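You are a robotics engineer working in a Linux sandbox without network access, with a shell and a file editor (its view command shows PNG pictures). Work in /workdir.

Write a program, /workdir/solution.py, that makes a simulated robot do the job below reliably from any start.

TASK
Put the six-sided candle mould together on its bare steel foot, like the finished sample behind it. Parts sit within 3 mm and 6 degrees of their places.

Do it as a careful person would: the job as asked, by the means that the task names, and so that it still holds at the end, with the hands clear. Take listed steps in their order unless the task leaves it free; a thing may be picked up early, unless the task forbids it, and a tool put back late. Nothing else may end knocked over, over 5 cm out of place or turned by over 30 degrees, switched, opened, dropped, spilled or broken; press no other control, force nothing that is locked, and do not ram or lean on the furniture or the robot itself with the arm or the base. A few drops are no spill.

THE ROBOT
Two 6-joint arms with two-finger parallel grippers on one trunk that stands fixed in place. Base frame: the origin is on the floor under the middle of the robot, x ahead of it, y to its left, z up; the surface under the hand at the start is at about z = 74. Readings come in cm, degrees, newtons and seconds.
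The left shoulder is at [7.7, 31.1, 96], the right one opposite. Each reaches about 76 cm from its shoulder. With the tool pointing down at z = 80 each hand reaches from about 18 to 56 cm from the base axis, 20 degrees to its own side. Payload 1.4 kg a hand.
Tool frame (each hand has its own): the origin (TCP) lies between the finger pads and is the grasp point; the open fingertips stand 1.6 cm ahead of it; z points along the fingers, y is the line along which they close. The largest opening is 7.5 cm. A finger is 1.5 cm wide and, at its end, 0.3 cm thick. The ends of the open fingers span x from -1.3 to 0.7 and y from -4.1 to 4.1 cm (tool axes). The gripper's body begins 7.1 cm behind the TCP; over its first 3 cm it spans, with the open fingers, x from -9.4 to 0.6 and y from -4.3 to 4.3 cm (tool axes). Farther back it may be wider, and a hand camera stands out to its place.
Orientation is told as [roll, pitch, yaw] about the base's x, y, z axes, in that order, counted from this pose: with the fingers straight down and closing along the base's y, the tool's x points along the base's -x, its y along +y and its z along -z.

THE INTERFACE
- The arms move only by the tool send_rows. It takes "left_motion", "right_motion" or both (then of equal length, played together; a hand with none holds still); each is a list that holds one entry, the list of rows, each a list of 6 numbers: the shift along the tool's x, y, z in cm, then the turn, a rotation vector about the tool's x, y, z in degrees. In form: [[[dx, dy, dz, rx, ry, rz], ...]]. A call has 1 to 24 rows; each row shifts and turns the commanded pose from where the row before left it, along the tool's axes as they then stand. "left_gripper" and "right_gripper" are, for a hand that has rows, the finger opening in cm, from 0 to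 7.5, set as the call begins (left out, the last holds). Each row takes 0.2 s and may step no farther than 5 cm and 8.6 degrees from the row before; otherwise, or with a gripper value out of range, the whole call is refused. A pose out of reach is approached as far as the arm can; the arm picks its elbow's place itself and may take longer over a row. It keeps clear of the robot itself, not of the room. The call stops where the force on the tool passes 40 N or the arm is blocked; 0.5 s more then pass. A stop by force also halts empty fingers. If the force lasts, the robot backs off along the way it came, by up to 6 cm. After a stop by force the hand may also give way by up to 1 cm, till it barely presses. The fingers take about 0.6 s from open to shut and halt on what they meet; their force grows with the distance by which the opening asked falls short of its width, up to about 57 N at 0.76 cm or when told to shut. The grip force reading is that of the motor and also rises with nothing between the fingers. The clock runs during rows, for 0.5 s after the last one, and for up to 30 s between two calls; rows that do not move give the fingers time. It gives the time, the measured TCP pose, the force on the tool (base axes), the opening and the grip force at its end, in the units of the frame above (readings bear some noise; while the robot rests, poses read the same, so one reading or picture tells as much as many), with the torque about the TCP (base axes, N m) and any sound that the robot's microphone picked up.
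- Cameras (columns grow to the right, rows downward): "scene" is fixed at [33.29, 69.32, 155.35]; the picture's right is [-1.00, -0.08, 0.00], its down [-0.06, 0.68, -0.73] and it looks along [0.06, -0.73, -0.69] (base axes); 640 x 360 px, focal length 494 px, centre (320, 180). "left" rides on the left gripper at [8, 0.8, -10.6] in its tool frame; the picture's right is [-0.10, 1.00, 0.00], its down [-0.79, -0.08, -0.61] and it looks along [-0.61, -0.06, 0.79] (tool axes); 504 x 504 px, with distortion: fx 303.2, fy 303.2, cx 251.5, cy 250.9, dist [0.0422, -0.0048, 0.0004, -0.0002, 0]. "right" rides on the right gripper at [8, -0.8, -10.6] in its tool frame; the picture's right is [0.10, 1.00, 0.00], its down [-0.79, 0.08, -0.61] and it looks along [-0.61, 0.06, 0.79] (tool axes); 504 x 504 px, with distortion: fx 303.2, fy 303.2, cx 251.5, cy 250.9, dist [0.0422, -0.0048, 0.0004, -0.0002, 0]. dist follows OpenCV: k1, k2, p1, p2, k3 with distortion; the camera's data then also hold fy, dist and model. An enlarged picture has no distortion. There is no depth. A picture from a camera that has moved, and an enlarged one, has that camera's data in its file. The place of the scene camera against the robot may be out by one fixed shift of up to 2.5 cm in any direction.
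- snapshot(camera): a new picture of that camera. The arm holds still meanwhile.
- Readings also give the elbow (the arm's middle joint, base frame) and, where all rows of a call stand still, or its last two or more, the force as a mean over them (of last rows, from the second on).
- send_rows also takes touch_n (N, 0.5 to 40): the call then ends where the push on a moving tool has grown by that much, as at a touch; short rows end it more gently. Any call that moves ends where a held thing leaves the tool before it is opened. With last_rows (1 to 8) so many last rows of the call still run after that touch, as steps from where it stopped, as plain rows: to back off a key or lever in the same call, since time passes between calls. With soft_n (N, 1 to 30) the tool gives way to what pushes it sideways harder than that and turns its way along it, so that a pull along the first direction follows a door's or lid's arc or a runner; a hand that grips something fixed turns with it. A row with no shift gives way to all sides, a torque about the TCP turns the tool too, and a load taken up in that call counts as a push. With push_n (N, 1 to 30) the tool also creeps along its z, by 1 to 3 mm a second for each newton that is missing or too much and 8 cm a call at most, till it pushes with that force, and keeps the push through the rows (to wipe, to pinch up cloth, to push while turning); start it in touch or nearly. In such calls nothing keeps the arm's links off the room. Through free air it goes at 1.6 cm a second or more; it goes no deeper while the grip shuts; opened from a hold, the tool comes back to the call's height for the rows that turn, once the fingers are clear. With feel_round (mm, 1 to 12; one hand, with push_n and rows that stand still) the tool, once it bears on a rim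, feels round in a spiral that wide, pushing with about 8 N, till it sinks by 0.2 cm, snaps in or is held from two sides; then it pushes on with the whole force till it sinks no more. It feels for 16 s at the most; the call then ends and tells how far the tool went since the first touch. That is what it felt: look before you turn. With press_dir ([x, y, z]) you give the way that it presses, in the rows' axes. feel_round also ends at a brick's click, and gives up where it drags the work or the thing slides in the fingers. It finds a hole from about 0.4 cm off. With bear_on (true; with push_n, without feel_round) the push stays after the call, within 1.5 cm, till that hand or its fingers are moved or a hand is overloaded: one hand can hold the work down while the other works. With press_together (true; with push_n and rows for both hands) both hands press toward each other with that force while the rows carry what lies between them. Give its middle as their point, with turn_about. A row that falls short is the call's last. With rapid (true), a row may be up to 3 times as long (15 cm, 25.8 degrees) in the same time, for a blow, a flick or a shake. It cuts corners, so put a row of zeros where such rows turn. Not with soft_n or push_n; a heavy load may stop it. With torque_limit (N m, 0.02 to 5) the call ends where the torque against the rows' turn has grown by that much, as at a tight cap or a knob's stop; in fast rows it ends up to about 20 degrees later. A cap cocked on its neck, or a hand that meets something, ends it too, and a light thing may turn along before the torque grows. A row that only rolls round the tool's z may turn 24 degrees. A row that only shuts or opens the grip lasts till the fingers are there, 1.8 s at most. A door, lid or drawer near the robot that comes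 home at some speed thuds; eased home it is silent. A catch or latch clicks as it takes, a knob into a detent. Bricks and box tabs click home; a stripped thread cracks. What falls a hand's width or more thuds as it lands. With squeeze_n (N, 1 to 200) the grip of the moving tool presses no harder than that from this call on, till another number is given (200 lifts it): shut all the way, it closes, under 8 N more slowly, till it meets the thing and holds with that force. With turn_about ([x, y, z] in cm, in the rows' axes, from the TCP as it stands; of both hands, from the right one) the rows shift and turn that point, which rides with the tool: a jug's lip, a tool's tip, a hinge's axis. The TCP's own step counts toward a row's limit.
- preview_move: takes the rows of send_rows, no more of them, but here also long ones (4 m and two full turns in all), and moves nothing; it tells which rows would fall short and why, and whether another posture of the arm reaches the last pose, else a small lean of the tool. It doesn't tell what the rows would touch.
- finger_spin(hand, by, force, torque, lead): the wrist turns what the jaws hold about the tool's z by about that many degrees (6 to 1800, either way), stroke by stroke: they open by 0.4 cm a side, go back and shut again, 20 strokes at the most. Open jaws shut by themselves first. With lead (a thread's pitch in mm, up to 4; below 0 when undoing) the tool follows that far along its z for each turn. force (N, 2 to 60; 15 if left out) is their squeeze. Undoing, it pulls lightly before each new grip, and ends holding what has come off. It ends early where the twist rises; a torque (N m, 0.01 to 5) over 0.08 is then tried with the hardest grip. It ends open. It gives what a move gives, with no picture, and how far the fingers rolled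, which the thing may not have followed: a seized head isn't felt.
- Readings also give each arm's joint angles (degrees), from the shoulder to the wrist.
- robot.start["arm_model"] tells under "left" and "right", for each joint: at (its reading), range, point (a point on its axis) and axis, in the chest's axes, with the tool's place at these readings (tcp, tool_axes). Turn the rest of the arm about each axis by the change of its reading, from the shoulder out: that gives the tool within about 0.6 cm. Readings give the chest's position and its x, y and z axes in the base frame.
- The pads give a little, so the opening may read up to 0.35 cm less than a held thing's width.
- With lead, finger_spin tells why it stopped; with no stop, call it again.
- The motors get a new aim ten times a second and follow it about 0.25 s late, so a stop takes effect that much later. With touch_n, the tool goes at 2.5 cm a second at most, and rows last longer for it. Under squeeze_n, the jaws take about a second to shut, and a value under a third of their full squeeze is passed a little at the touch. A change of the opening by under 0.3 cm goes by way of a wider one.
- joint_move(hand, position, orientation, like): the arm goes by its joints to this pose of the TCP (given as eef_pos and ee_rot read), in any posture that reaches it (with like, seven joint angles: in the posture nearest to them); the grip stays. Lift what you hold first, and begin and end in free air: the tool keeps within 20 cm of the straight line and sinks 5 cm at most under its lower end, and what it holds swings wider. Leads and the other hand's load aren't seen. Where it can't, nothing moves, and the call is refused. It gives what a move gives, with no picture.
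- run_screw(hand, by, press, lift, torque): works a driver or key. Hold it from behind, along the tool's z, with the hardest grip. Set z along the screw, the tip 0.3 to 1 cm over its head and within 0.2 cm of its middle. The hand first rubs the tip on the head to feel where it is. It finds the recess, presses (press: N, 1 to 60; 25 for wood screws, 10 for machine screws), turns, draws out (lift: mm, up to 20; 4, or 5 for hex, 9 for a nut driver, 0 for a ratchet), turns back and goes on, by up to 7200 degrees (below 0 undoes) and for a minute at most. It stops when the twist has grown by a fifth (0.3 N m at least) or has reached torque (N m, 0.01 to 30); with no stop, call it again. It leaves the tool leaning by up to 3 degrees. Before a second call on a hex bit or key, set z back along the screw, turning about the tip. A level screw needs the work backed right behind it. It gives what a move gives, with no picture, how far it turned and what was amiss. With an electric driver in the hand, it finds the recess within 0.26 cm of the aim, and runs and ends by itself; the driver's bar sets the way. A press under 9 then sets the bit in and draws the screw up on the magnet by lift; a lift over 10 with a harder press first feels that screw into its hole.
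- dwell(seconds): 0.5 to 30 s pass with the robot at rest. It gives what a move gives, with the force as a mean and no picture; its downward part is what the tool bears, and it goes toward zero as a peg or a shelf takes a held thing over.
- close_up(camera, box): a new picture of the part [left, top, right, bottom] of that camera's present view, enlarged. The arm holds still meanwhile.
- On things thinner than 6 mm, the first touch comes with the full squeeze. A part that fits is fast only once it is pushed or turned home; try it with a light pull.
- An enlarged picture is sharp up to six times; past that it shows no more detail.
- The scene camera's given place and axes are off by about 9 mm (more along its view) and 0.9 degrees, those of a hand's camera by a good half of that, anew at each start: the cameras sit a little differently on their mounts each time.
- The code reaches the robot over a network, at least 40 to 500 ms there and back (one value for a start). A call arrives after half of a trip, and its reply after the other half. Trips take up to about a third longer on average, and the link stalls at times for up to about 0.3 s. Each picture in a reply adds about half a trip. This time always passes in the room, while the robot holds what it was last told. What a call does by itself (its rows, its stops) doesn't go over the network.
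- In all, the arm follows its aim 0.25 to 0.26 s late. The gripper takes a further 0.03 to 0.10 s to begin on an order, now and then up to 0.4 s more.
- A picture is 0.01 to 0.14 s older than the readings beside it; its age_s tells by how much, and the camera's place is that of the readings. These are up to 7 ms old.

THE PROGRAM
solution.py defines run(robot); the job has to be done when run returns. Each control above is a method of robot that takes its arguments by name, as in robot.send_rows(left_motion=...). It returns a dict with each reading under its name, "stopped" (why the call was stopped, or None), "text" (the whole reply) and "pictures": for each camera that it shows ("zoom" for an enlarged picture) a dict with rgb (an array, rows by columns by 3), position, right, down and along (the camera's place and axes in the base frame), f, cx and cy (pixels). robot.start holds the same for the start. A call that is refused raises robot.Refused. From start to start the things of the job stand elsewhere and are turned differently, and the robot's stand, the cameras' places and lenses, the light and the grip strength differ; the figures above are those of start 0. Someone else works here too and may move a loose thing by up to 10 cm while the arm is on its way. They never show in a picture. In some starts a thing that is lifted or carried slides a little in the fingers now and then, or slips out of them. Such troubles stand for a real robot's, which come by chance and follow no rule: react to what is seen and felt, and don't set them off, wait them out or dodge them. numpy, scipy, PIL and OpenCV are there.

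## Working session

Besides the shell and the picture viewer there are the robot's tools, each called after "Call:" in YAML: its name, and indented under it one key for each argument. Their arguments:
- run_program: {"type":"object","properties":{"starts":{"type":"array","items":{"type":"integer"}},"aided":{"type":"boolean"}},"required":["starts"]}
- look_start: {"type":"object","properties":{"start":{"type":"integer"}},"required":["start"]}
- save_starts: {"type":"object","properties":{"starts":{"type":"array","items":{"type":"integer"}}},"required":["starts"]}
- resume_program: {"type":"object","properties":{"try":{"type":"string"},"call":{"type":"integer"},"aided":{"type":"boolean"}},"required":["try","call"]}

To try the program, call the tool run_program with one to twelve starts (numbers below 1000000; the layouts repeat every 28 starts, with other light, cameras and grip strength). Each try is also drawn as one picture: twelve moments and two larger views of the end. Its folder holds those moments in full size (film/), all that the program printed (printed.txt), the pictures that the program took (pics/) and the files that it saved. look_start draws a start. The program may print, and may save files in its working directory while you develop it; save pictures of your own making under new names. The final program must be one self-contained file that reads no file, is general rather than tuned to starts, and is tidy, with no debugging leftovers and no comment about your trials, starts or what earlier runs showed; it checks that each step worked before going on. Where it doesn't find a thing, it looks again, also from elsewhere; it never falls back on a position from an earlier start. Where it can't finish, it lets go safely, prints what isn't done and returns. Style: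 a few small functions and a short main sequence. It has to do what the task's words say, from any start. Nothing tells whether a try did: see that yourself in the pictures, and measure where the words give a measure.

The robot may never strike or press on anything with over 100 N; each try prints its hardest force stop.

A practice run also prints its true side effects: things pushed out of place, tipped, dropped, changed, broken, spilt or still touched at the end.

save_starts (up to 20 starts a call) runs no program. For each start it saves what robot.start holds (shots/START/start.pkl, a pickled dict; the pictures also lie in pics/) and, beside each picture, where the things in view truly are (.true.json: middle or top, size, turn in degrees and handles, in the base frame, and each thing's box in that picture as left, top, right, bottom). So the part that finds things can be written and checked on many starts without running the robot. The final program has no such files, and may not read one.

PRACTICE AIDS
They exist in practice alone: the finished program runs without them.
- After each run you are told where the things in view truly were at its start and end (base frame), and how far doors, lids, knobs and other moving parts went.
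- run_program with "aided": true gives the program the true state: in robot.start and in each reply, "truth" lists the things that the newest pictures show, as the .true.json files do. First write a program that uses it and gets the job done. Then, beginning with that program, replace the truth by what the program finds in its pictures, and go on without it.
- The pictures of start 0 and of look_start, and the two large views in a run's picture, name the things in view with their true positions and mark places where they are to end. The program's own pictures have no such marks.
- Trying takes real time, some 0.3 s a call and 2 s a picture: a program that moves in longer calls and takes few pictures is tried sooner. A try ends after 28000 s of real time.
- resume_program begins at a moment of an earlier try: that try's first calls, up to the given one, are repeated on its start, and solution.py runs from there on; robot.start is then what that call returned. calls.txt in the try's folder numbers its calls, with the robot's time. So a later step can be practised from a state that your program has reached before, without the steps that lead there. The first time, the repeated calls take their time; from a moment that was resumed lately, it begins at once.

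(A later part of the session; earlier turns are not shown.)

```bash
cd /workdir; cat src/30_vision.py src/40_kin.py
```

```text
# ---------------------------------------------------------------- vision

FAIR_MATCH, GOOD_MATCH, SURE_MATCH = 0.35, 0.5, 0.68    # shares of a shape's edges that a picture bears out


def ramp(x, low, high):
    return np.clip((x - low) / (high - low), 0, 1)


class View:
    """A picture without distortion, its camera's pose, and faces that are known to block the sight."""

    def __init__(self, picture, camera, blockers=np.zeros((0, 4, 3))):
        self.camera, self.blockers, self.f = camera, blockers, picture['f']
        self.centre = np.array([picture['cx'], picture['cy']]) - 0.5
        self.rgb = np.ascontiguousarray(picture['rgb'])
        if 'dist' in picture:
            K = np.array([[self.f, 0, self.centre[0]], [0, self.f, self.centre[1]], [0, 0, 1]])
            self.rgb = cv2.undistort(self.rgb, K, np.array(picture['dist']))
        self.image = cv2.GaussianBlur(self.rgb.astype(np.float32), (0, 0), 0.8)
        self.size = np.array(self.rgb.shape[1::-1])

    @property
    def eye(self):
        return self.camera[:3, 3]

    def moved(self, change):
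        """The same picture after a correction of its camera's pose."""
        self.camera, self.blockers = change @ self.camera, apply(change, self.blockers)
        return self

    def pixels(self, points):
        p = (points - self.eye) @ self.camera[:3, :3]
        return self.centre + self.f * p[..., :2] / np.maximum(p[..., 2:], 0.1)

    def shows(self, points, blockers=None):
        """Which points lie in the picture with nothing in front of them."""
        px = self.pixels(points)
        faces = self.blockers if blockers is None else np.r_[self.blockers, blockers]
        corners, rays = np.r_[faces[:, :3], faces[:, [0, 2, 3]]] - self.eye, points - self.eye
        normal = np.cross(corners[:, 1] - corners[:, 0], corners[:, 2] - corners[:, 0])
        depth = (normal * corners[:, 0]).sum(1)
        hit = np.abs(rays @ normal.T) * (1 - 0.03 / np.linalg.norm(rays, axis=1))[:, None] > np.abs(depth)
        for i in range(3):
            hit &= (rays @ np.cross(corners[:, i], corners[:, (i + 1) % 3]).T) * depth > 0
        return (px > 2).all(1) & (px < self.size - 3).all(1) & ~hit.any(1)

    def paint(self, kind):
        """How much each pixel has a kind of colour."""
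        r, g, b = np.log(self.image + 4).transpose(2, 0, 1)
        red = ramp(r - g, 0.25, 0.5) * ramp(g - b, 0.45, 0.25)
        yellow = ramp(g - b, 0.15, 0.3) * ramp(r - b, 0.25, 0.45)
        black = ramp(g - np.percentile(g, 80), -0.3, -0.55) * (1 - red) * (1 - yellow)
        pale = ramp(r - b - min(np.percentile(r - b, 15), -0.1), 0.06, 0.16) * (1 - red) * (1 - black)
        return {'red': red, 'yellow': yellow, 'black': black, 'pale': pale}[kind]

    def unexplained(self):
        """The pixels that no blocker covers."""
        free = np.ones(self.rgb.shape[:2], np.uint8)
        ahead = ((self.blockers - self.eye) @ self.camera[:3, 2]).min(1, initial=9) > 1
        for corners in self.pixels(self.blockers[ahead]).round().astype(np.int32):
            cv2.fillConvexPoly(free, corners, 0)
        return free

    def steps(self, pieces, reach):
        """Colour steps across edge pieces: the pieces' normals, the steps' places and their strengths."""
        a, b = self.pixels(pieces[:, 0]), self.pixels(pieces[:, 1])
        middle, normal = (a + b) / 2, unit((b - a) @ [[0, 1], [-1, 0]])
        across = np.arange(-reach - 2, reach + 3)
        grid = (middle[:, None, None] + (b - a)[:, None, None] * np.linspace(-0.4, 0.4, 7)[:, None, None]
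                + normal[:, None, None] * across[:, None]).astype(np.float32).reshape(-1, len(across), 2)
        profile = cv2.remap(self.image, grid, None, cv2.INTER_LINEAR, borderMode=cv2.BORDER_REPLICATE)
        profile = profile.reshape(len(a), 7, -1, 3).mean(1)
        slope = np.linalg.norm(profile[:, 2:] - profile[:, :-2], axis=2) / 2
        before, peak, after = slope[:, :-2], slope[:, 1:-1], slope[:, 2:]
        strength = np.where((peak > before) & (peak >= after), peak ** 2 / (peak ** 2 + 2.0 ** 2), 0)
        place = across[2:-2] + np.clip((before - after) / np.minimum(2 * (before + after) - 4 * peak, -1e-6), -.5, .5)
        best = np.argsort(-strength, axis=1)[:, :8]
        place = (normal * middle).sum(1)[:, None] + np.take_along_axis(place, best, 1)
        return normal, place, np.take_along_axis(strength, best, 1)


def visible_edges(shape, T, view):
    pieces, weight = shape.edges(apply(inv(T), view.eye))
    seen = view.shows(apply(T, pieces.mean(1)), None if shape.clear else apply(T, shape.faces))
    return pieces[seen], weight[seen], weight[seen].sum() / weight.sum()


def edge_terms(T, middle, evidence, blur):
    """Normal equations that draw a pose toward the colour steps found in one view, and its match there."""
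    view, points, weight, (normal, place, strength) = evidence
    p = apply(inv(view.camera) @ T, points)
    miss = place - (normal * (view.centre + view.f * p[:, :2] / p[:, 2:])).sum(1)[:, None]
    match = strength * np.exp(-0.5 * (miss / blur) ** 2)
    best = (np.arange(len(points)), match.argmax(1))
    miss, match = miss[best], match[best] * weight
    slope = np.c_[normal, -(normal * p[:, :2]).sum(1) / p[:, 2]] * view.f / p[:, 2:] @ view.camera[:3, :3].T @ T[:3, :3]
    J = np.c_[slope, np.radians(np.cross(points - middle, slope))]
    return (J.T * match) @ J / blur ** 2, (J.T * match) @ miss / blur ** 2, match.sum()


def slide(shape, start, evidence, guess, spread, blur):
    """Lets a pose slide into the nearest colour steps. Gives its merit, its match and the pose."""
    T, centre = start, shift(*shape.middle)
    for blur in np.geomspace(blur, 1.0, 7):
        terms = [edge_terms(T, shape.middle, e, blur) for e in evidence]
        drift = twist(inv(guess @ centre) @ T @ centre)
        H = sum(term[0] for term in terms) + np.diag(1 / spread ** 2)
        T = shape.about(T, untwist(np.linalg.solve(H, sum(term[1] for term in terms) - drift / spread ** 2)))
    match = sum(edge_terms(T, shape.middle, e, 1.0)[2] for e in evidence) / sum(e[2].sum() for e in evidence)
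    return match - 0.002 * ((drift / spread) ** 2).sum(), match, T


def fit(shape, guess, views, slack, lean, swing=None):
    """The pose near a guess at which a shape's edges match the views best, and the match from 0 to 1.

    The guess may be off by about slack (cm), lean (degrees of tilt) and swing (degrees about its axis).
    """
    rng = np.random.default_rng(0)
    spread = np.r_[np.ones(3) * slack, lean, lean, 0.1 if shape in (PIN, BLOCK) else swing or lean]
    hop = np.minimum(spread, (0.35, 0.35, 0.35, 1.5, 1.5, 2.0))
    T, match = guess, 0.0
    for scatter, count in ((spread, 32), (hop, 24), (hop, 12), (0 * hop, 1)):
        evidence, wide = [], 1.5
        for view in views:
            pieces, weight, _ = visible_edges(shape, T, view)
            if len(pieces) > 5:
                zoom = view.f / np.linalg.norm(apply(T, shape.middle) - view.eye)
                wide = max(wide, zoom * (scatter[0] + 0.05 * scatter[3]) / 2)
                evidence.append((view, pieces.mean(1), weight, view.steps(apply(T, pieces), int(4 * wide))))
        if not evidence:
            return guess, 0.0
        starts = [T] + [shape.about(T, untwist(rng.normal(size=6) * scatter * 0.7)) for _ in range(count - 1)]
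        blurs = itertools.cycle((1.5, wide, max(1.5, wide / 2), max(1.5, wide / 3)))
        _, match, T = max((slide(shape, start, evidence, guess, spread, blur) for start, blur in zip(starts, blurs)),
                          key=lambda result: result[0])
    return T, match


def track(shape, guess, views, lean, slacks=(0.4, 1.0, 2.0)):
    """Like fit, but with more and more slack as long as the match is not convincing."""
    T, match = guess, 0.0
    for slack in slacks:
        if match < SURE_MATCH:
            U, wider = fit(shape, guess, views, slack, lean * slack / slacks[0])
            if wider > match + 0.04:
                T, match = U, wider
    return T, match


def painted(shape, T, view):
    """The share of a shape's visible surface that has its colour."""
    points = apply(T, shape.patches(apply(inv(T), view.eye)))
    x, y = view.pixels(points[view.shows(points)]).round().astype(int).T
    return view.paint(shape.paint)[y, x].mean() if len(x) > 4 else 0.0


def edge_maps(view, step):
    """For eight directions, how clearly an edge runs that way within about step pixels of each pixel."""
    image = cv2.GaussianBlur(view.image, (0, 0), max(0.3, step / 6))
    dx, dy = cv2.Sobel(image, -1, 1, 0, scale=1 / 8), cv2.Sobel(image, -1, 0, 1, scale=1 / 8)
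    xx, yy, xy = (dx * dx).sum(2), (dy * dy).sum(2), (dx * dy).sum(2)
    strength, angle = (xx + yy) / (xx + yy + (4.0 / max(1, step / 4)) ** 2), np.arctan2(2 * xy, xx - yy) / 2
    maps = np.array([cv2.GaussianBlur(strength * np.cos(angle - k * np.pi / 8) ** 8, (0, 0), step / 2.5)
                     for k in range(8)])
    return np.sqrt(maps) - 0.7 * np.sqrt(maps.mean(0))


def search(shape, view, stances, centre, reach, step=0.4, keep=4):
    """The likeliest places of a shape on the table; stances are its possible poses at x = y = 0."""
    grid = np.mgrid[-reach:reach + 0.01:step, -reach:reach + 0.01:step].reshape(2, -1).T + centre[:2]
    zoom = view.f / np.linalg.norm(np.r_[centre[:2], TABLE] - view.eye)
    paint = view.paint(shape.paint) * view.unexplained()
    if shape is PIN:
        paint = cv2.dilate(paint, np.ones((int(step * zoom) | 1,) * 2))
    maps, found = edge_maps(view, step * zoom), []
    tiles = np.unique((grid - centre[:2] + 4) // 8, axis=0, return_inverse=True)[1].ravel()
    for tile, stance in itertools.product(range(tiles.max() + 1), stances):
        spots = np.pad(grid[tiles == tile], ((0, 0), (0, 1)))
        T = shift(*spots.mean(0)) @ stance
        eye = apply(inv(T), view.eye)

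        def cells(points):
            px = view.pixels(apply(stance, points) + spots[:, None]).round().astype(int)
            return px[..., 1].clip(0, view.size[1] - 1), px[..., 0].clip(0, view.size[0] - 1)

        colour = paint[cells(shape.patches(eye)[:16])].mean(1)
        spots, colour = spots[colour > 0.35], colour[colour > 0.35]
        if len(spots):
            pieces, weight = shape.edges(eye)
            pieces = pieces[np.searchsorted(weight.cumsum(), np.linspace(0.003, 0.997, 120) * weight.sum())]
            dx, dy = np.diff(view.pixels(apply(T, pieces)), axis=1)[:, 0].T
            way = np.round(np.arctan2(dx, -dy) / np.pi * 8).astype(int) % 8
            score = maps[(way, *cells(pieces.mean(1)))].mean(1) * (0.4 + 0.6 * colour)
            found.append((score.max(), shift(*spots[score.argmax()]) @ stance))
    best = []
    for score, T in sorted(found, key=lambda item: -item[0]):
        gaps = [np.abs(twist(inv(U @ shift(*shape.middle)) @ T @ shift(*shape.middle))) for _, U in best]
        if len(best) < keep and all(gap[:3].max() > 1.5 or gap[3:].max() > 25 for gap in gaps):
            best.append((score, T))
    return best


# ---------------------------------------------------------------- kinematics (joint angles in degrees)

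SHOULDER = {'left': np.array([6.0, 30.0, 96.0]), 'right': np.array([6.0, -30.0, 96.0])}
UPPER_ARM, FOREARM, WRIST_DROP = 26.4, np.array([24.5, 0, 6.0]), 7.4
WRIST = np.array([-4.4, 0.0, -16.63])
LOWEST = np.array([-140.0, -88, 20, -88, -88, -118])
HIGHEST = np.array([140.0, 118, 175, 88, 88, 118])


def tool_pose(yaw, pitch, place):
    """Fingers down, leaning forward by pitch, the whole turned by yaw."""
    return pose(rot('z', yaw) @ rot('y', -pitch) @ DOWN, place)


def forward(side, q):
    R = rot('z', q[0])
    p = SHOULDER[side] + R @ [2.0, 0, 0]
    for angle, link in ((q[1], (0, 0, UPPER_ARM)), (q[2] - 90, FOREARM), (q[3] - 90, (0, 0, -WRIST_DROP))):
        R = R @ rot('y', angle)
        p = p + R @ link
    R = R @ rot('x', -q[4]) @ rot('z', -q[5]) @ DOWN
    return pose(R, p - R @ WRIST)


def inverse(side, T):
    """The joint angles for a tool pose; the elbow comes out straight where the pose is too far."""
    w = apply(T, WRIST) - SHOULDER[side]
    M = rot('z', -heading(w)) @ T[:3, :3] @ DOWN
    pitch, fore = np.arctan2(M[0, 2], M[2, 2]), np.linalg.norm(FOREARM)
    r, h = np.hypot(w[0], w[1]) - 2.0 + WRIST_DROP * np.sin(pitch), w[2] + WRIST_DROP * np.cos(pitch)
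    bend = np.arccos(np.clip((r * r + h * h - UPPER_ARM ** 2 - fore ** 2) / (2 * UPPER_ARM * fore), -1, 1))
    q2 = np.arctan2(r, h) - np.arctan2(fore * np.sin(bend), UPPER_ARM + fore * np.cos(bend))
    q3 = bend + np.arctan2(FOREARM[2], FOREARM[0])
    q5, q6 = np.arcsin(np.clip(M[1, 2], -1, 1)), -np.arctan2(M[1, 0], M[1, 1])
    return np.r_[heading(w), np.degrees([q2, q3, pitch - q2 - q3 + np.pi, q5, q6])]


def margin(q):
    """How many degrees the joints keep from their limits."""
    return min((q - LOWEST).min(), (HIGHEST - q).min())
```

```bash
cd /workdir; cat src/50_arm.py src/60_bench.py
```

```text
# ---------------------------------------------------------------- arms

FRICTION = np.array([0.35, 0.8, 0.65, 0.5, 0.4, 0.4])    # how far each joint trails its aim
TREMOR = np.array([1.0, 1.5, -1.5, 1.3, 1.3, 1.3])     # a shake of the aims that just frees the joints
SHUT = 0.1    # under this opening nothing is between the fingers


class Trouble(Exception):
    """A step has not worked."""


def camera_pose(picture):
    return pose(square(np.c_[picture['right'], picture['down'], picture['along']]), picture['position'])


class Arm:
    """One arm with its gripper and camera. Poses are true ones: the joints' offsets are allowed for."""

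    def __init__(self, robot, side):
        self.robot, self.side = robot, side
        self.note(robot.start)
        self.aim, self.offset = self.joints, np.zeros(6)
        self.first = robot.start['pictures'][side]
        self.told_mount = self.mount = inv(self.tool) @ camera_pose(self.first)
        self.load, self.grip = None, None    # the part in the hand and its pose in the tool frame

    def note(self, reply):
        R = Rotation.from_euler('xyz', reply[self.side + '_ee_rot'], degrees=True).as_matrix() @ DOWN
        self.joints = inverse(self.side, pose(R, reply[self.side + '_eef_pos']))
        self.opening = reply[self.side + '_opening']

    @property
    def tool(self):
        return forward(self.side, self.joints + self.offset)

    def solve(self, T):
        return inverse(self.side, T) - self.offset

    def send(self, aims, step=4.0, **options):
        """Runs through joint aims, with rows put in where two are more than a step apart."""
        way = [self.aim]
        for aim in aims:
            length, angle = apart(forward(self.side, way[-1]), forward(self.side, aim))
            count = int(max(length, angle / 1.8, np.abs(aim - way[-1]).max() / 1.2) / step) + 1
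            way += list(np.linspace(way[-1], aim, count + 1)[1:])
        if min(map(margin, aims)) < min(margin(self.aim), 0):
            raise Trouble(f'the {self.side} arm does not reach')
        for first in range(0, len(way) - 1, 24):
            batch = way[first:first + 25]
            poses = [forward(self.side, q) for q in batch]
            rows = [twist(inv(A) @ B).tolist() for A, B in itertools.pairwise(poses)]
            reply = self.robot.send_rows(**{self.side + '_motion': [rows]}, **options)
            self.note(reply)
            if reply['stopped'] or 'out of reach' in reply['text'] or np.abs(self.joints - batch[-1]).max() > 6:
                self.aim = self.joints
                raise Trouble(f"the {self.side} arm stopped: {reply['stopped'] or 'it fell short'}")
            self.aim = batch[-1]
            if self.load and self.opening < SHUT:
                raise Trouble(f'the {self.load.name} has slipped out')

    def fingers(self, opening, squeeze=200):
        self.send([self.aim] * 7, **{self.side + '_gripper': opening}, squeeze_n=squeeze)

    def swing(self, goal, step=3.0):
        self.send([self.solve(goal)], step)

    def line(self, goal, step=1.0):
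        """Goes straight to a pose, the aims leading by what friction takes."""
        start = self.tool
        length, angle = apart(start, goal)
        count = int(max(length, angle / 2) / step) + 2
        path = np.array([self.solve(between(start, goal, share)) for share in np.linspace(0, 1, count + 1)])
        lead = FRICTION * np.tanh(np.gradient(path, axis=0) * count / max(length, 0.3) / 0.15)
        self.send([*(path + lead), path[-1] + lead[-1]])

    def settle(self, goal, strength=0.9):
        """Shakes the friction out of the joints, so that they come to rest close to a pose near by."""
        q = self.solve(goal)
        self.send([q + strength * TREMOR * (-1) ** i * max(0.0, 1 - i / 16) for i in range(19)])
        miss = self.joints - self.aim
        self.aim = self.aim + miss - np.clip(miss, -0.3, 0.3) * 0.6

    def frame(self, T):
        """A view that only serves to tell what the camera would have in its picture at a tool pose."""
        return View(self.first, T @ self.mount, apply(T, finger_faces(self.opening)))

    def picture(self, points=None):
        """A picture of the hand's camera; with points, enlarged to hold them."""
        if points is None:
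            picture = self.robot.snapshot(camera=self.side)['pictures'][self.side]
        else:
            size = len(self.first['rgb'])
            px = self.frame(self.tool).pixels(points).clip(0, size)
            half = np.clip(np.ptp(px, axis=0).max() / 2 + 14, size / 12, size / 2 - 1)
            middle = np.clip((px.min(0) + px.max(0)) / 2, half, size - 1 - half)
            corners = [int(value) for value in (*(middle - half), *(middle + half))]
            picture = self.robot.close_up(camera=self.side, box=corners)['pictures']['zoom']
        self.joints = inverse(self.side, camera_pose(picture) @ inv(self.told_mount))
        return picture

    def find_mount(self):
        """Finds how the camera truly sits, from the open fingers in its pictures."""
        views = [View(picture, self.told_mount) for picture in (self.first, self.picture())]
        T, match = fit(finger_outline(), np.eye(4), views, 0.7, 0.5)
        self.mount = inv(T) @ self.told_mount
        return match > 0.6

    def peer(self, eye, target):
        """The tool pose that has the camera at an eye point and a target in the picture, clear of the fingers."""
        sight = np.subtract(target, eye)
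        T = tool_pose(heading(sight), np.degrees(np.arccos(-unit(sight)[2])) - 16, eye)
        return T @ shift(*-self.mount[:3, 3])


# ---------------------------------------------------------------- what is on the table, and ways round it

WORK_MIDDLE = np.array([46.0, 0.0, TABLE])
WORK_WIDE, WORK_DEEP = 37, 24    # from the foot: beyond these stand other people's things and the wall
TALLEST = 19


class Thing:
    def __init__(self, name, shape):
        self.name, self.shape = name, shape
        self.T = None       # its pose, None while it is not known
        self.seat = None    # its pose on the foot, once it sits there
        self.last = None    # where it was before it was lost

    @property
    def middle(self):
        return apply(self.T, self.shape.middle)

    @property
    def corners(self):
        return apply(self.T, self.shape.corners)

    def lose(self):
        if self.T is not None:
            self.last, self.T, self.seat = self.middle, None, None


class Bench:
    """The arms and the things, as far as they are known."""

    def __init__(self, robot):
        self.arms = [Arm(robot, 'left'), Arm(robot, 'right')]
        self.foot, self.sample = Thing('foot', FOOT), Thing('sample', SAMPLE)
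        self.block, self.pin = Thing('pin block', BLOCK), Thing('wick pin', PIN)
        self.collar, self.cap = Thing('collar', COLLAR), Thing('cap', CAP)
        self.halves = [Thing('first half', HALF), Thing('second half', HALF)]
        self.parts = [*self.halves, self.collar, self.pin, self.cap]
        self.things = [self.foot, self.sample, self.collar, self.block, self.pin, self.cap, *self.halves]
        self.calibrated = False
        self.tried = collections.Counter()    # how often each arm has used each grasp on each part

    def other(self, arm):
        return self.arms[arm is self.arms[0]]

    def by_nearness(self, point):
        return sorted(self.arms, key=lambda arm: np.linalg.norm(SHOULDER[arm.side] - point))

    def seated(self):
        return [part for part in self.parts if part.seat is not None]

    def missing(self):
        return [thing for thing in self.things if thing.T is None]

    def known(self, *left_out):
        """The things whose pose is known, with those on the foot and in the hands brought up to date."""
        for part in self.seated():
            part.T = self.foot.T @ part.seat
        for arm in self.arms:
            if arm.load:
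                arm.load.T = arm.tool @ arm.grip
        return [thing for thing in self.things if thing.T is not None and thing not in left_out]

    def over(self, thing, base):
        """Whether a thing is on or in another."""
        return base.T is not None and np.linalg.norm((thing.middle - base.middle)[:2]) < base.shape.corners[:, 0].max()

    def obstacles(self, *left_out):
        clouds = [apply(thing.T, thing.shape.cloud) for thing in self.known(*left_out)]
        return cKDTree(np.concatenate([np.zeros((1, 3)), *clouds]))

    def blockers(self, *wanted):
        """The faces that may hide some things; the pin shows through the clear halves."""
        things = self.known(*wanted, *self.halves * (self.pin in wanted))
        hands = [apply(arm.tool, np.r_[finger_faces(arm.opening), BODY]) for arm in self.arms]
        return np.concatenate(hands + [apply(thing.T, thing.shape.faces) for thing in things])

    def view(self, arm, points=None, *wanted):
        picture = arm.picture(points)
        return View(picture, arm.tool @ arm.mount, self.blockers(*wanted))

    def border(self, points):
        """How far points keep from whatever stands outside the working area."""
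        x, y, z = (points - (WORK_MIDDLE if self.foot.T is None else self.foot.T[:3, 3])).T
        return np.minimum(np.maximum(WORK_WIDE - np.abs(y), z - TALLEST), WORK_DEEP - x).min()

    def clearance(self, arm):
        """A function that tells how much room a hand and its load have at a pose; 2 is enough to travel."""
        points = hand_cloud(round(arm.opening))
        if arm.load:
            points = np.r_[points, apply(arm.grip, arm.load.shape.cloud)]
        tree, floor = self.obstacles(arm.load), TABLE + (15 if self.missing() else -0.5)

        def room(T):
            moved = apply(T, points)
            nearest = tree.query(moved, distance_upper_bound=3)[0].min()
            return min(nearest, moved[:, 2].min() - floor, self.border(moved), 3)
        return room

    def route(self, arm, goal):
        """The lowest clear way to a pose: up, across and down. None if there is none."""
        room = self.clearance(arm)

        def exits(T):
            inward, least = unit((SHOULDER[arm.side] - T[:3, 3]) * (1, 1, 0)), min(room(T) - 0.3, 1.5)
            found = [(0, T)]
            for lift in (2, 4, 6, 8, 11, 14, 18, 22):
                options = [shift(*inward * back) @ raised(T, lift) for back in (0, 2, 4, 7, 10, 14)]
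                clear = (U for U in options if margin(arm.solve(U)) > 2.5
                         and all(room(between(T, U, share)) > least for share in np.linspace(0.1, 1, 10)))
                found += [(lift, U) for U in itertools.islice(clear, 1)]
            return [(lift, U) for lift, U in found if room(U) > 2]

        if margin(arm.solve(goal)) > 1.5:
            ways = itertools.product(exits(arm.tool), exits(goal))
            for (_, first), (_, last) in sorted(ways, key=lambda way: way[0][0] + way[1][0]):
                across = np.linspace(inverse(arm.side, first), inverse(arm.side, last), 30)
                if all(room(forward(arm.side, q)) > 2 for q in across):
                    return first, last
        return None

    def travel(self, arm, goal):
        way = self.route(arm, goal)
        if way is None:
            raise Trouble(f'the {arm.side} arm has no clear way')
        if apart(arm.tool, way[0])[0] > 0.3:
            arm.line(way[0])
        arm.swing(way[1], 2.0 if arm.load else 3.0)
        if apart(way[1], goal)[0] > 0.3:
            arm.line(goal)

    def perch(self, arm):
        """The pose in which an arm is out of the way while its camera watches the mould."""
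        target = WORK_MIDDLE if self.foot.T is None else self.foot.T[:3, 3] + (0, 0, 7)
        return arm.peer((20, np.sign(SHOULDER[arm.side][1]) * 39, TABLE + 32), target)

    def park(self, arm):
        if apart(arm.tool, self.perch(arm))[0] > 2:
            self.travel(arm, self.perch(arm))

    def visit(self, arm, target, distance, swerve=0):
        """Brings an arm's camera to look at a point from high above the things. False if it cannot."""
        for slope, off in itertools.product((35, 45, 25, 55), (0, -20, 20)):
            sight = rot('z', heading(target - SHOULDER[arm.side]) + swerve + off) @ rot('y', -slope) @ (0, 0, -1)
            goal = arm.peer(target - distance * sight, target)
            goal = raised(goal, max(0, TABLE + 21 - goal[2, 3]))
            if margin(arm.solve(goal)) > 6 and goal[0, 3] > 20 and self.route(arm, goal):
                self.park(self.other(arm))
                self.travel(arm, goal)
                return True
        return False
```

```bash
cd /workdir; cat src/65_find.py src/70_plan.py
```

```text
# ---------------------------------------------------------------- finding things

FOOT_VIEWS = [(46, 0, 0), (34, 30, 0), (34, -25, 0), (46, 0, 14), (46, 0, -14), (40, 50, 0)]
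VIEWPOINTS = [(0, -14), (-3, 12), (-10, -12), (-12, 10), (10, -5), (8, 18), (3, -26), (10, 5), (-5, 24)]


def confirm(bench, arm, thing, rough, poses, slack=0.5, lean=1.5):
    """A thing's pose and match, from an enlarged picture of where it seems to be."""
    shape, middle = thing.shape, apply(rough, thing.shape.middle)
    corners = apply(rough, shape.corners)
    view = bench.view(arm, corners + unit(corners - middle), thing)
    ray = unit(middle - view.eye)
    guesses = [shift(*ray * depth) @ T for _, T in search(shape, view, poses, middle, 2.5, 0.25, 3)
               for depth in ((0,) if slack < 1 else (-2.5, 0, 2.5))]
    T, match = max([fit(shape, T, [view], slack, lean, 5) for T in guesses] + [(rough, 0)], key=lambda r: r[1])
    if shape in NEAR_TWINS:
        twin = fit(shape, shape.about(T, NEAR_TWINS[shape]), [view], 0.3, lean)
        T, match = max((T, match), twin, key=lambda r: r[1])
    return T, match * (painted(shape, T, view) > 0.45) * (visible_edges(shape, T, view)[2] > 0.25)


def seek(bench, arm, thing, wide, centre, reach, slack=0.5, lean=1.5):
    """Searches a wide view for a thing on the table and checks the likely places. True if it was found."""
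    shape, poses = thing.shape, stances(thing.shape, thing.last is not None)
    wide.blockers, tree, tried = bench.blockers(thing), bench.obstacles(thing), []
    for score, T in search(shape, wide, poses, centre, reach, 0.5, 12):
        middle = apply(T, shape.middle)
        free = (tree.query(apply(T, shape.cloud))[0] < 0.4).mean() < 0.1
        fresh = len(tried) < 3 and all(np.linalg.norm(middle - place) > 2 for place in tried)
        if score > 0.17 and free and fresh and (thing is bench.foot or middle[0] < bench.foot.T[0, 3] + WORK_DEEP):
            tried.append(middle)
            T, match = confirm(bench, arm, thing, T, poses, slack, lean)
            if match > GOOD_MATCH and abs(apply(T, shape.corners)[:, 2].min() - TABLE) < 2.5 * slack:
                thing.T = T
                return True
    return False


def adjust(arms, sightings):
    """Sets the joint offsets that make all sightings of the foot agree, and gives the foot's pose."""
    def foot(x):
        return pose(rot('z', x[14]) @ FACING[:3, :3], (x[12], x[13], TABLE))

    def misses(x):
        seen = [forward(arm.side, joints + x[:12].reshape(2, 6)[arms.index(arm)]) @ T for arm, joints, T in sightings]
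        return np.r_[np.concatenate([twist(inv(foot(x)) @ T) / (0.25, 0.25, 0.2, 0.4, 0.4, 0.3) for T in seen]),
                     x[:12] / np.tile((0.6, 0.7, 0.7, 2.0, 1.3, 2.2), 2)]

    x = least_squares(misses, np.r_[np.zeros(12), WORK_MIDDLE[:2], 0], loss='soft_l1', f_scale=2).x
    arms[0].offset, arms[1].offset = x[:6], x[6:12]
    return foot(x)


def calibrate(bench):
    """Finds the foot, and from three views of it by each arm the offsets of their joints."""
    foot, sightings = bench.foot, []
    for arm in bench.arms:
        bench.park(arm)
    for arm in bench.arms:
        count = 0
        for distance, swerve, aside in FOOT_VIEWS:
            target, reach = (WORK_MIDDLE + (0, aside, 0), 24) if foot.T is None else (foot.T[:3, 3], 8)
            if count < 3 and bench.visit(arm, target, distance, swerve) and (count or arm.find_mount()):
                if seek(bench, arm, foot, bench.view(arm), target, reach, 1.5, 3):
                    sightings.append((arm, arm.joints, inv(arm.tool) @ FOOT.alike(foot.T, FACING)))
                    foot.T = adjust(bench.arms, sightings)
                    count += 1
        if not count:
            raise Trouble(f'the {arm.side} camera has not found the foot')
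    bench.calibrated = True


def find_pin(bench, arm):
    """Looks whether the pin stands in its block or, once lost, in the mould. True if it does."""
    groups = []
    if bench.block.T is not None:
        groups.append([raised(bench.block.T, PIN_IN_BLOCK)])
    if bench.pin.last is not None:
        leaning = [spin('z', yaw) @ shift(x=-foot, z=FLOOR) @ spin('y', np.degrees(np.arctan2(foot + 1.9, HALF_TALL)))
                   for yaw in range(0, 360, 30) for foot in (0, 1.9)]
        groups.append([bench.foot.T @ T for T in [shift(z=PIN_SEAT), *leaning]])
    for guesses in groups:
        view = bench.view(arm, np.concatenate([apply(T, PIN.corners) for T in guesses]), bench.pin)
        fits = [fit(PIN, T, [view], 0.3, 2.5) for T in guesses]
        T, match = max(fits, key=lambda result: result[1] * painted(PIN, result[0], view))
        if match > GOOD_MATCH and painted(PIN, T, view) > 0.25:
            bench.pin.T = T
            return True
    return False


def find(bench, arm, thing, wide):
    centre = bench.foot.T[:3, 3]
    if thing is bench.sample:
        seek(bench, arm, thing, wide, centre + (20, 0, 0), 12)
    elif thing is not bench.pin or (not find_pin(bench, arm) and thing.last is not None):
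        seek(bench, arm, thing, wide, centre, 40)


def survey(bench):
    """Looks for the things whose place is not known: where they last were, then all over the table."""
    targets = [np.r_[thing.last[:2], TABLE] for thing in bench.missing() if thing.last is not None][:1]
    targets += [bench.foot.T[:3, 3] + (x, y, 0) for x, y in VIEWPOINTS]
    for swerve, target in itertools.product((0, 35), targets):
        if not bench.missing():
            return
        arm = next((arm for arm in bench.by_nearness(target) if bench.visit(arm, target, 44, swerve)), None)
        if arm:
            wide = bench.view(arm)
            for thing in bench.missing():
                find(bench, arm, thing, wide)
    if bench.missing():
        raise Trouble('not found: ' + ', '.join(thing.name for thing in bench.missing()))


def still_there(bench, arm, thing):
    """A thing's pose if a close look finds it about where it was, else None."""
    poses = [spin('z', yaw) @ shift(*-thing.middle[:2]) @ thing.T for yaw in (-6, 0, 6)]
    T, match = confirm(bench, arm, thing, thing.T, poses)
    T = thing.shape.alike(T, thing.T)
    return T if match > FAIR_MATCH and apart(T, thing.T)[1] < 20 else None


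def recheck(bench):
    """Forgets the tall things that are plainly no longer where they were."""
    for thing in (bench.block, *bench.halves):
        if thing.T is not None and not bench.over(thing, bench.foot) and all(arm.load is not thing for arm in bench.arms):
            points = apply(thing.T, thing.shape.cloud[::8])
            seeing = [arm for arm in bench.arms if arm.frame(arm.tool).shows(points, bench.blockers(thing)).mean() > 0.8]
            if seeing and all(still_there(bench, arm, thing) is None for arm in seeing):
                lose(bench, thing)


def lose(bench, thing):
    """Forgets a thing's pose; the pin and the block that it stands in are lost together."""
    together = (bench.pin, bench.block)
    if thing in together and bench.pin.T is not None and bench.over(bench.pin, bench.block):
        for each in together:
            if all(arm.load is not each for arm in bench.arms):
                each.lose()
    thing.lose()


# ---------------------------------------------------------------- choosing grasps

Grasp = collections.namedtuple('Grasp', 'pose opening width cost')    # pose: the tool in the part's frame
Move = collections.namedtuple('Move', 'cost arm part index target final')    # final: target is a seat on the foot

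ENTRY = {HALF: RIM - FLOOR, COLLAR: HALF_TALL - LEDGE, PIN: FLOOR + HALF_TALL - PIN_SEAT,
         CAP: PIN_SEAT + PIN_LONG - SEATS[CAP]}    # how far above its seat a part is free of the mould
SPOTS = [(-12, 0), (-9, 10), (-9, -10), (0, 14), (0, -14), (-6, 20), (-6, -20)]    # from the foot, to set parts down


def dip(pitch, depth, centred=None):
    """The tool pose in which the fingers reach down to a depth below the origin, evenly to both sides of it."""
    outline = np.concatenate([np.linspace(a, b, 30) for a, b in itertools.pairwise(FINGER_PLATE)])
    x, _, z = apply(tool_pose(0, pitch, (0, 0, 0)), outline).T
    x = x[z <= z.min() + (centred or depth)]
    return tool_pose(0, pitch, (-(x.min() + x.max()) / 2, 0, -z.min() - depth))


@functools.cache
def grasps(shape):
    """Halves are taken by the top of a wall, collar and cap across their flats, the pin by its top.

    A half or pin that lies is taken near its top end with the hand leaning back, so that it can be stood up.
    """
    def ring(frames, pitches, depths, opening, width):
        return [Grasp(frame @ dip(pitch, *depths), opening, width, ((pitch - 16) / 20) ** 2)
                for frame in frames for pitch in pitches]

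    def sideways(direction, height):
        return spin('z', direction) @ shift(z=height) @ spin('y', -90)

    low, high, back = (1, 8, 15, 22, 29, 36), (8, 15, 22, 29, 36, 43, 50), (-32, -27, 0)
    if shape is HALF:
        walls = [spin('z', wall) @ shift(0, 2.15, HALF_TALL) @ spin('z', way) for wall in (-60, 0, 60) for way in (0, 180)]
        return (ring(walls, high, (1.4,), 2.4, 0.3) + ring([sideways(90, 7.0)], back, (1.1,), OPEN, 5.3)
                + ring([sideways(-90, 7.0)], back, (-0.05, 0.5), OPEN, 5.2))
    if shape is PIN:
        return (ring([spin('z', yaw) @ shift(z=PIN_LONG) for yaw in range(0, 360, 20)], high, (2.2, 0.7), 3.0, 0.4)
                + ring([sideways(yaw, 11.7) for yaw in range(0, 360, 20)], back[:2], (0.2,), 3.0, 0.4))
    top, width = (1.4, 5.7) if shape is COLLAR else (1.3, 5.6)
    return ring([spin('z', yaw) @ shift(z=top) for yaw in range(0, 360, 60)], low, (top - 0.15,), OPEN, width)


def strain(bench, arm, grasp, way, trees, ground):
    """How badly a grasp suits an arm along some poses of the part: infinite if out of reach or in collision."""
    joints = [arm.solve(T @ grasp.pose) for T in way]
    spare = min(map(margin, joints))
    if spare < 5:
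        return np.inf
    points = apply(way[0] @ grasp.pose, hand_cloud(grasp.opening))
    to_all, to_loose, to_arm = (tree.query(points, distance_upper_bound=limit)[0].min()
                                for tree, limit in zip(trees, (1, 3, 20)))
    if to_all < 0.3 or to_loose < 0.5 or to_arm < 9 or points[:, 2].min() < ground - 0.2:
        return np.inf
    shortfalls = np.array([(14 - spare) / 6, 2 - to_loose, (15 - to_arm) / 3, (2 - bench.border(points)) / 2])
    return (shortfalls.clip(0) ** 2).sum() + (joints[0][5] / 70) ** 2


def costs(bench, part, ways):
    """For each arm and grasp that suits a part along one of some ways: the least strain, and which way that is."""
    trees, table = [bench.obstacles(part), bench.obstacles(part, *bench.seated())], {}
    ground = min(TABLE, apply(ways[0][0], part.shape.corners)[:, 2].min())
    for arm in bench.arms:
        other = cKDTree([bench.perch(bench.other(arm))[:3, 3]])
        for index, grasp in enumerate(grasps(part.shape)):
            options = [strain(bench, arm, grasp, way, [*trees, other], ground) for way in ways]
            if min(options) < np.inf:
                table[arm, index] = (min(options) + grasp.cost / 2 + bench.tried[part, arm, index],
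                                     int(np.argmin(options)))
    return table


def link(part, here, there, targets, final):
    """The best move with a grasp that suits at both ends, or None."""
    moves = [Move(here[key][0] + there[key][0], key[0], part, key[1], targets[there[key][1]], final)
             for key in here if key in there]
    return min(moves, key=lambda move: move.cost, default=None)


def headroom(bench, part):
    """How far a part has to go straight up to be free."""
    if bench.over(part, bench.foot):
        return max(3, bench.foot.T[2, 3] + SEATS[part.shape] + ENTRY[part.shape] + 2 - part.corners[:, 2].min())
    return 4.5 if part is bench.pin else 3


def pick_costs(bench, part):
    return costs(bench, part, [[part.T, raised(part.T, headroom(bench, part) + 1)]])


def seats(shape, yaw=0):
    """The poses on the foot in which a part sits as on the sample."""
    return [shift(z=SEATS[shape]) @ spin('z', yaw + turned) for turned in range(0, 360, shape.symmetry)]


def approach(bench, shape, seat, height):
    """A pose some way above the entry to a seat; a half also keeps away from the half that is already there."""
    beside = shape is HALF and any(half.seat is not None for half in bench.halves)
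    return raised(seat, ENTRY[shape] + height) @ shift(y=beside * max(0.12, 1.4 * height - 0.9))


def seat_costs(bench, part, places):
    return costs(bench, part, [[bench.foot.T @ seat, bench.foot.T @ approach(bench, part.shape, seat, 2.3)]
                               for seat in places])


def free_spots(bench, part, R):
    """Poses on free table near the foot for a part that is turned by R, or by R and then about the vertical."""
    tree = bench.obstacles(part)
    poses = [shift(*(bench.foot.T[:2, 3] + spot)) @ part.shape.resting(rot('z', yaw) @ R)
             for spot in SPOTS for yaw in range(0, 360, 30)]
    return [T for T in poses if tree.query(apply(T, part.shape.cloud))[0].min() > 3]


def detour(bench, part, places):
    """A move to a spot from which a part can go to its seat; failing that, one that turns it on the table."""
    here, there, moves = pick_costs(bench, part), seat_costs(bench, part, places), []
    for T in free_spots(bench, part, np.eye(3)):
        stop = costs(bench, part, [[T, raised(T, 4)]])
        first, second = link(part, here, stop, [T], False), link(part, stop, there, places, True)
        if first:
            moves.append(first._replace(cost=first.cost + (second.cost if second else 20)))
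    if not moves:
        for T in free_spots(bench, part, part.T[:3, :3]):
            first = link(part, here, costs(bench, part, [[T, raised(T, 4)]]), [T], False)
            if first:
                moves.append(first._replace(cost=first.cost + 10 * T[0, 2] * -1))
    return min(moves, key=lambda move: move.cost, default=None)


def next_move(bench):
    """Halves, collar, pin, cap: the move for the first of them that is not yet in place."""
    loose = [half for half in bench.halves if half.seat is None]
    if loose:
        taken = [half.seat for half in bench.halves if half.seat is not None]
        free = [seats(HALF, yaw) for yaw in (0, 180) if all(apart(seat, seats(HALF, yaw)[0])[1] > 90 for seat in taken)]
        plans = [list(zip(order, free)) for order in itertools.permutations(loose)]
        plans = [plan for plan in plans if bench.over(plan[0][0], bench.foot)] or plans
    else:
        plans = [[(part, seats(part.shape))] for part in bench.parts if part.seat is None][:1]
    moves = [[link(part, pick_costs(bench, part), seat_costs(bench, part, places), places, True) for part, places in plan]
             for plan in plans]
    best = int(np.argmin([sum(move.cost if move else 20 for move in each) for each in moves]))
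    part, places = plans[best][0]
    move = moves[best][0] or (part is not bench.pin and detour(bench, part, places))
    if not move:
        lose(bench, part)
        raise Trouble(f'no grasp fits the {part.name}')
    bench.tried[part, move.arm, move.index] += 1
    return move
```

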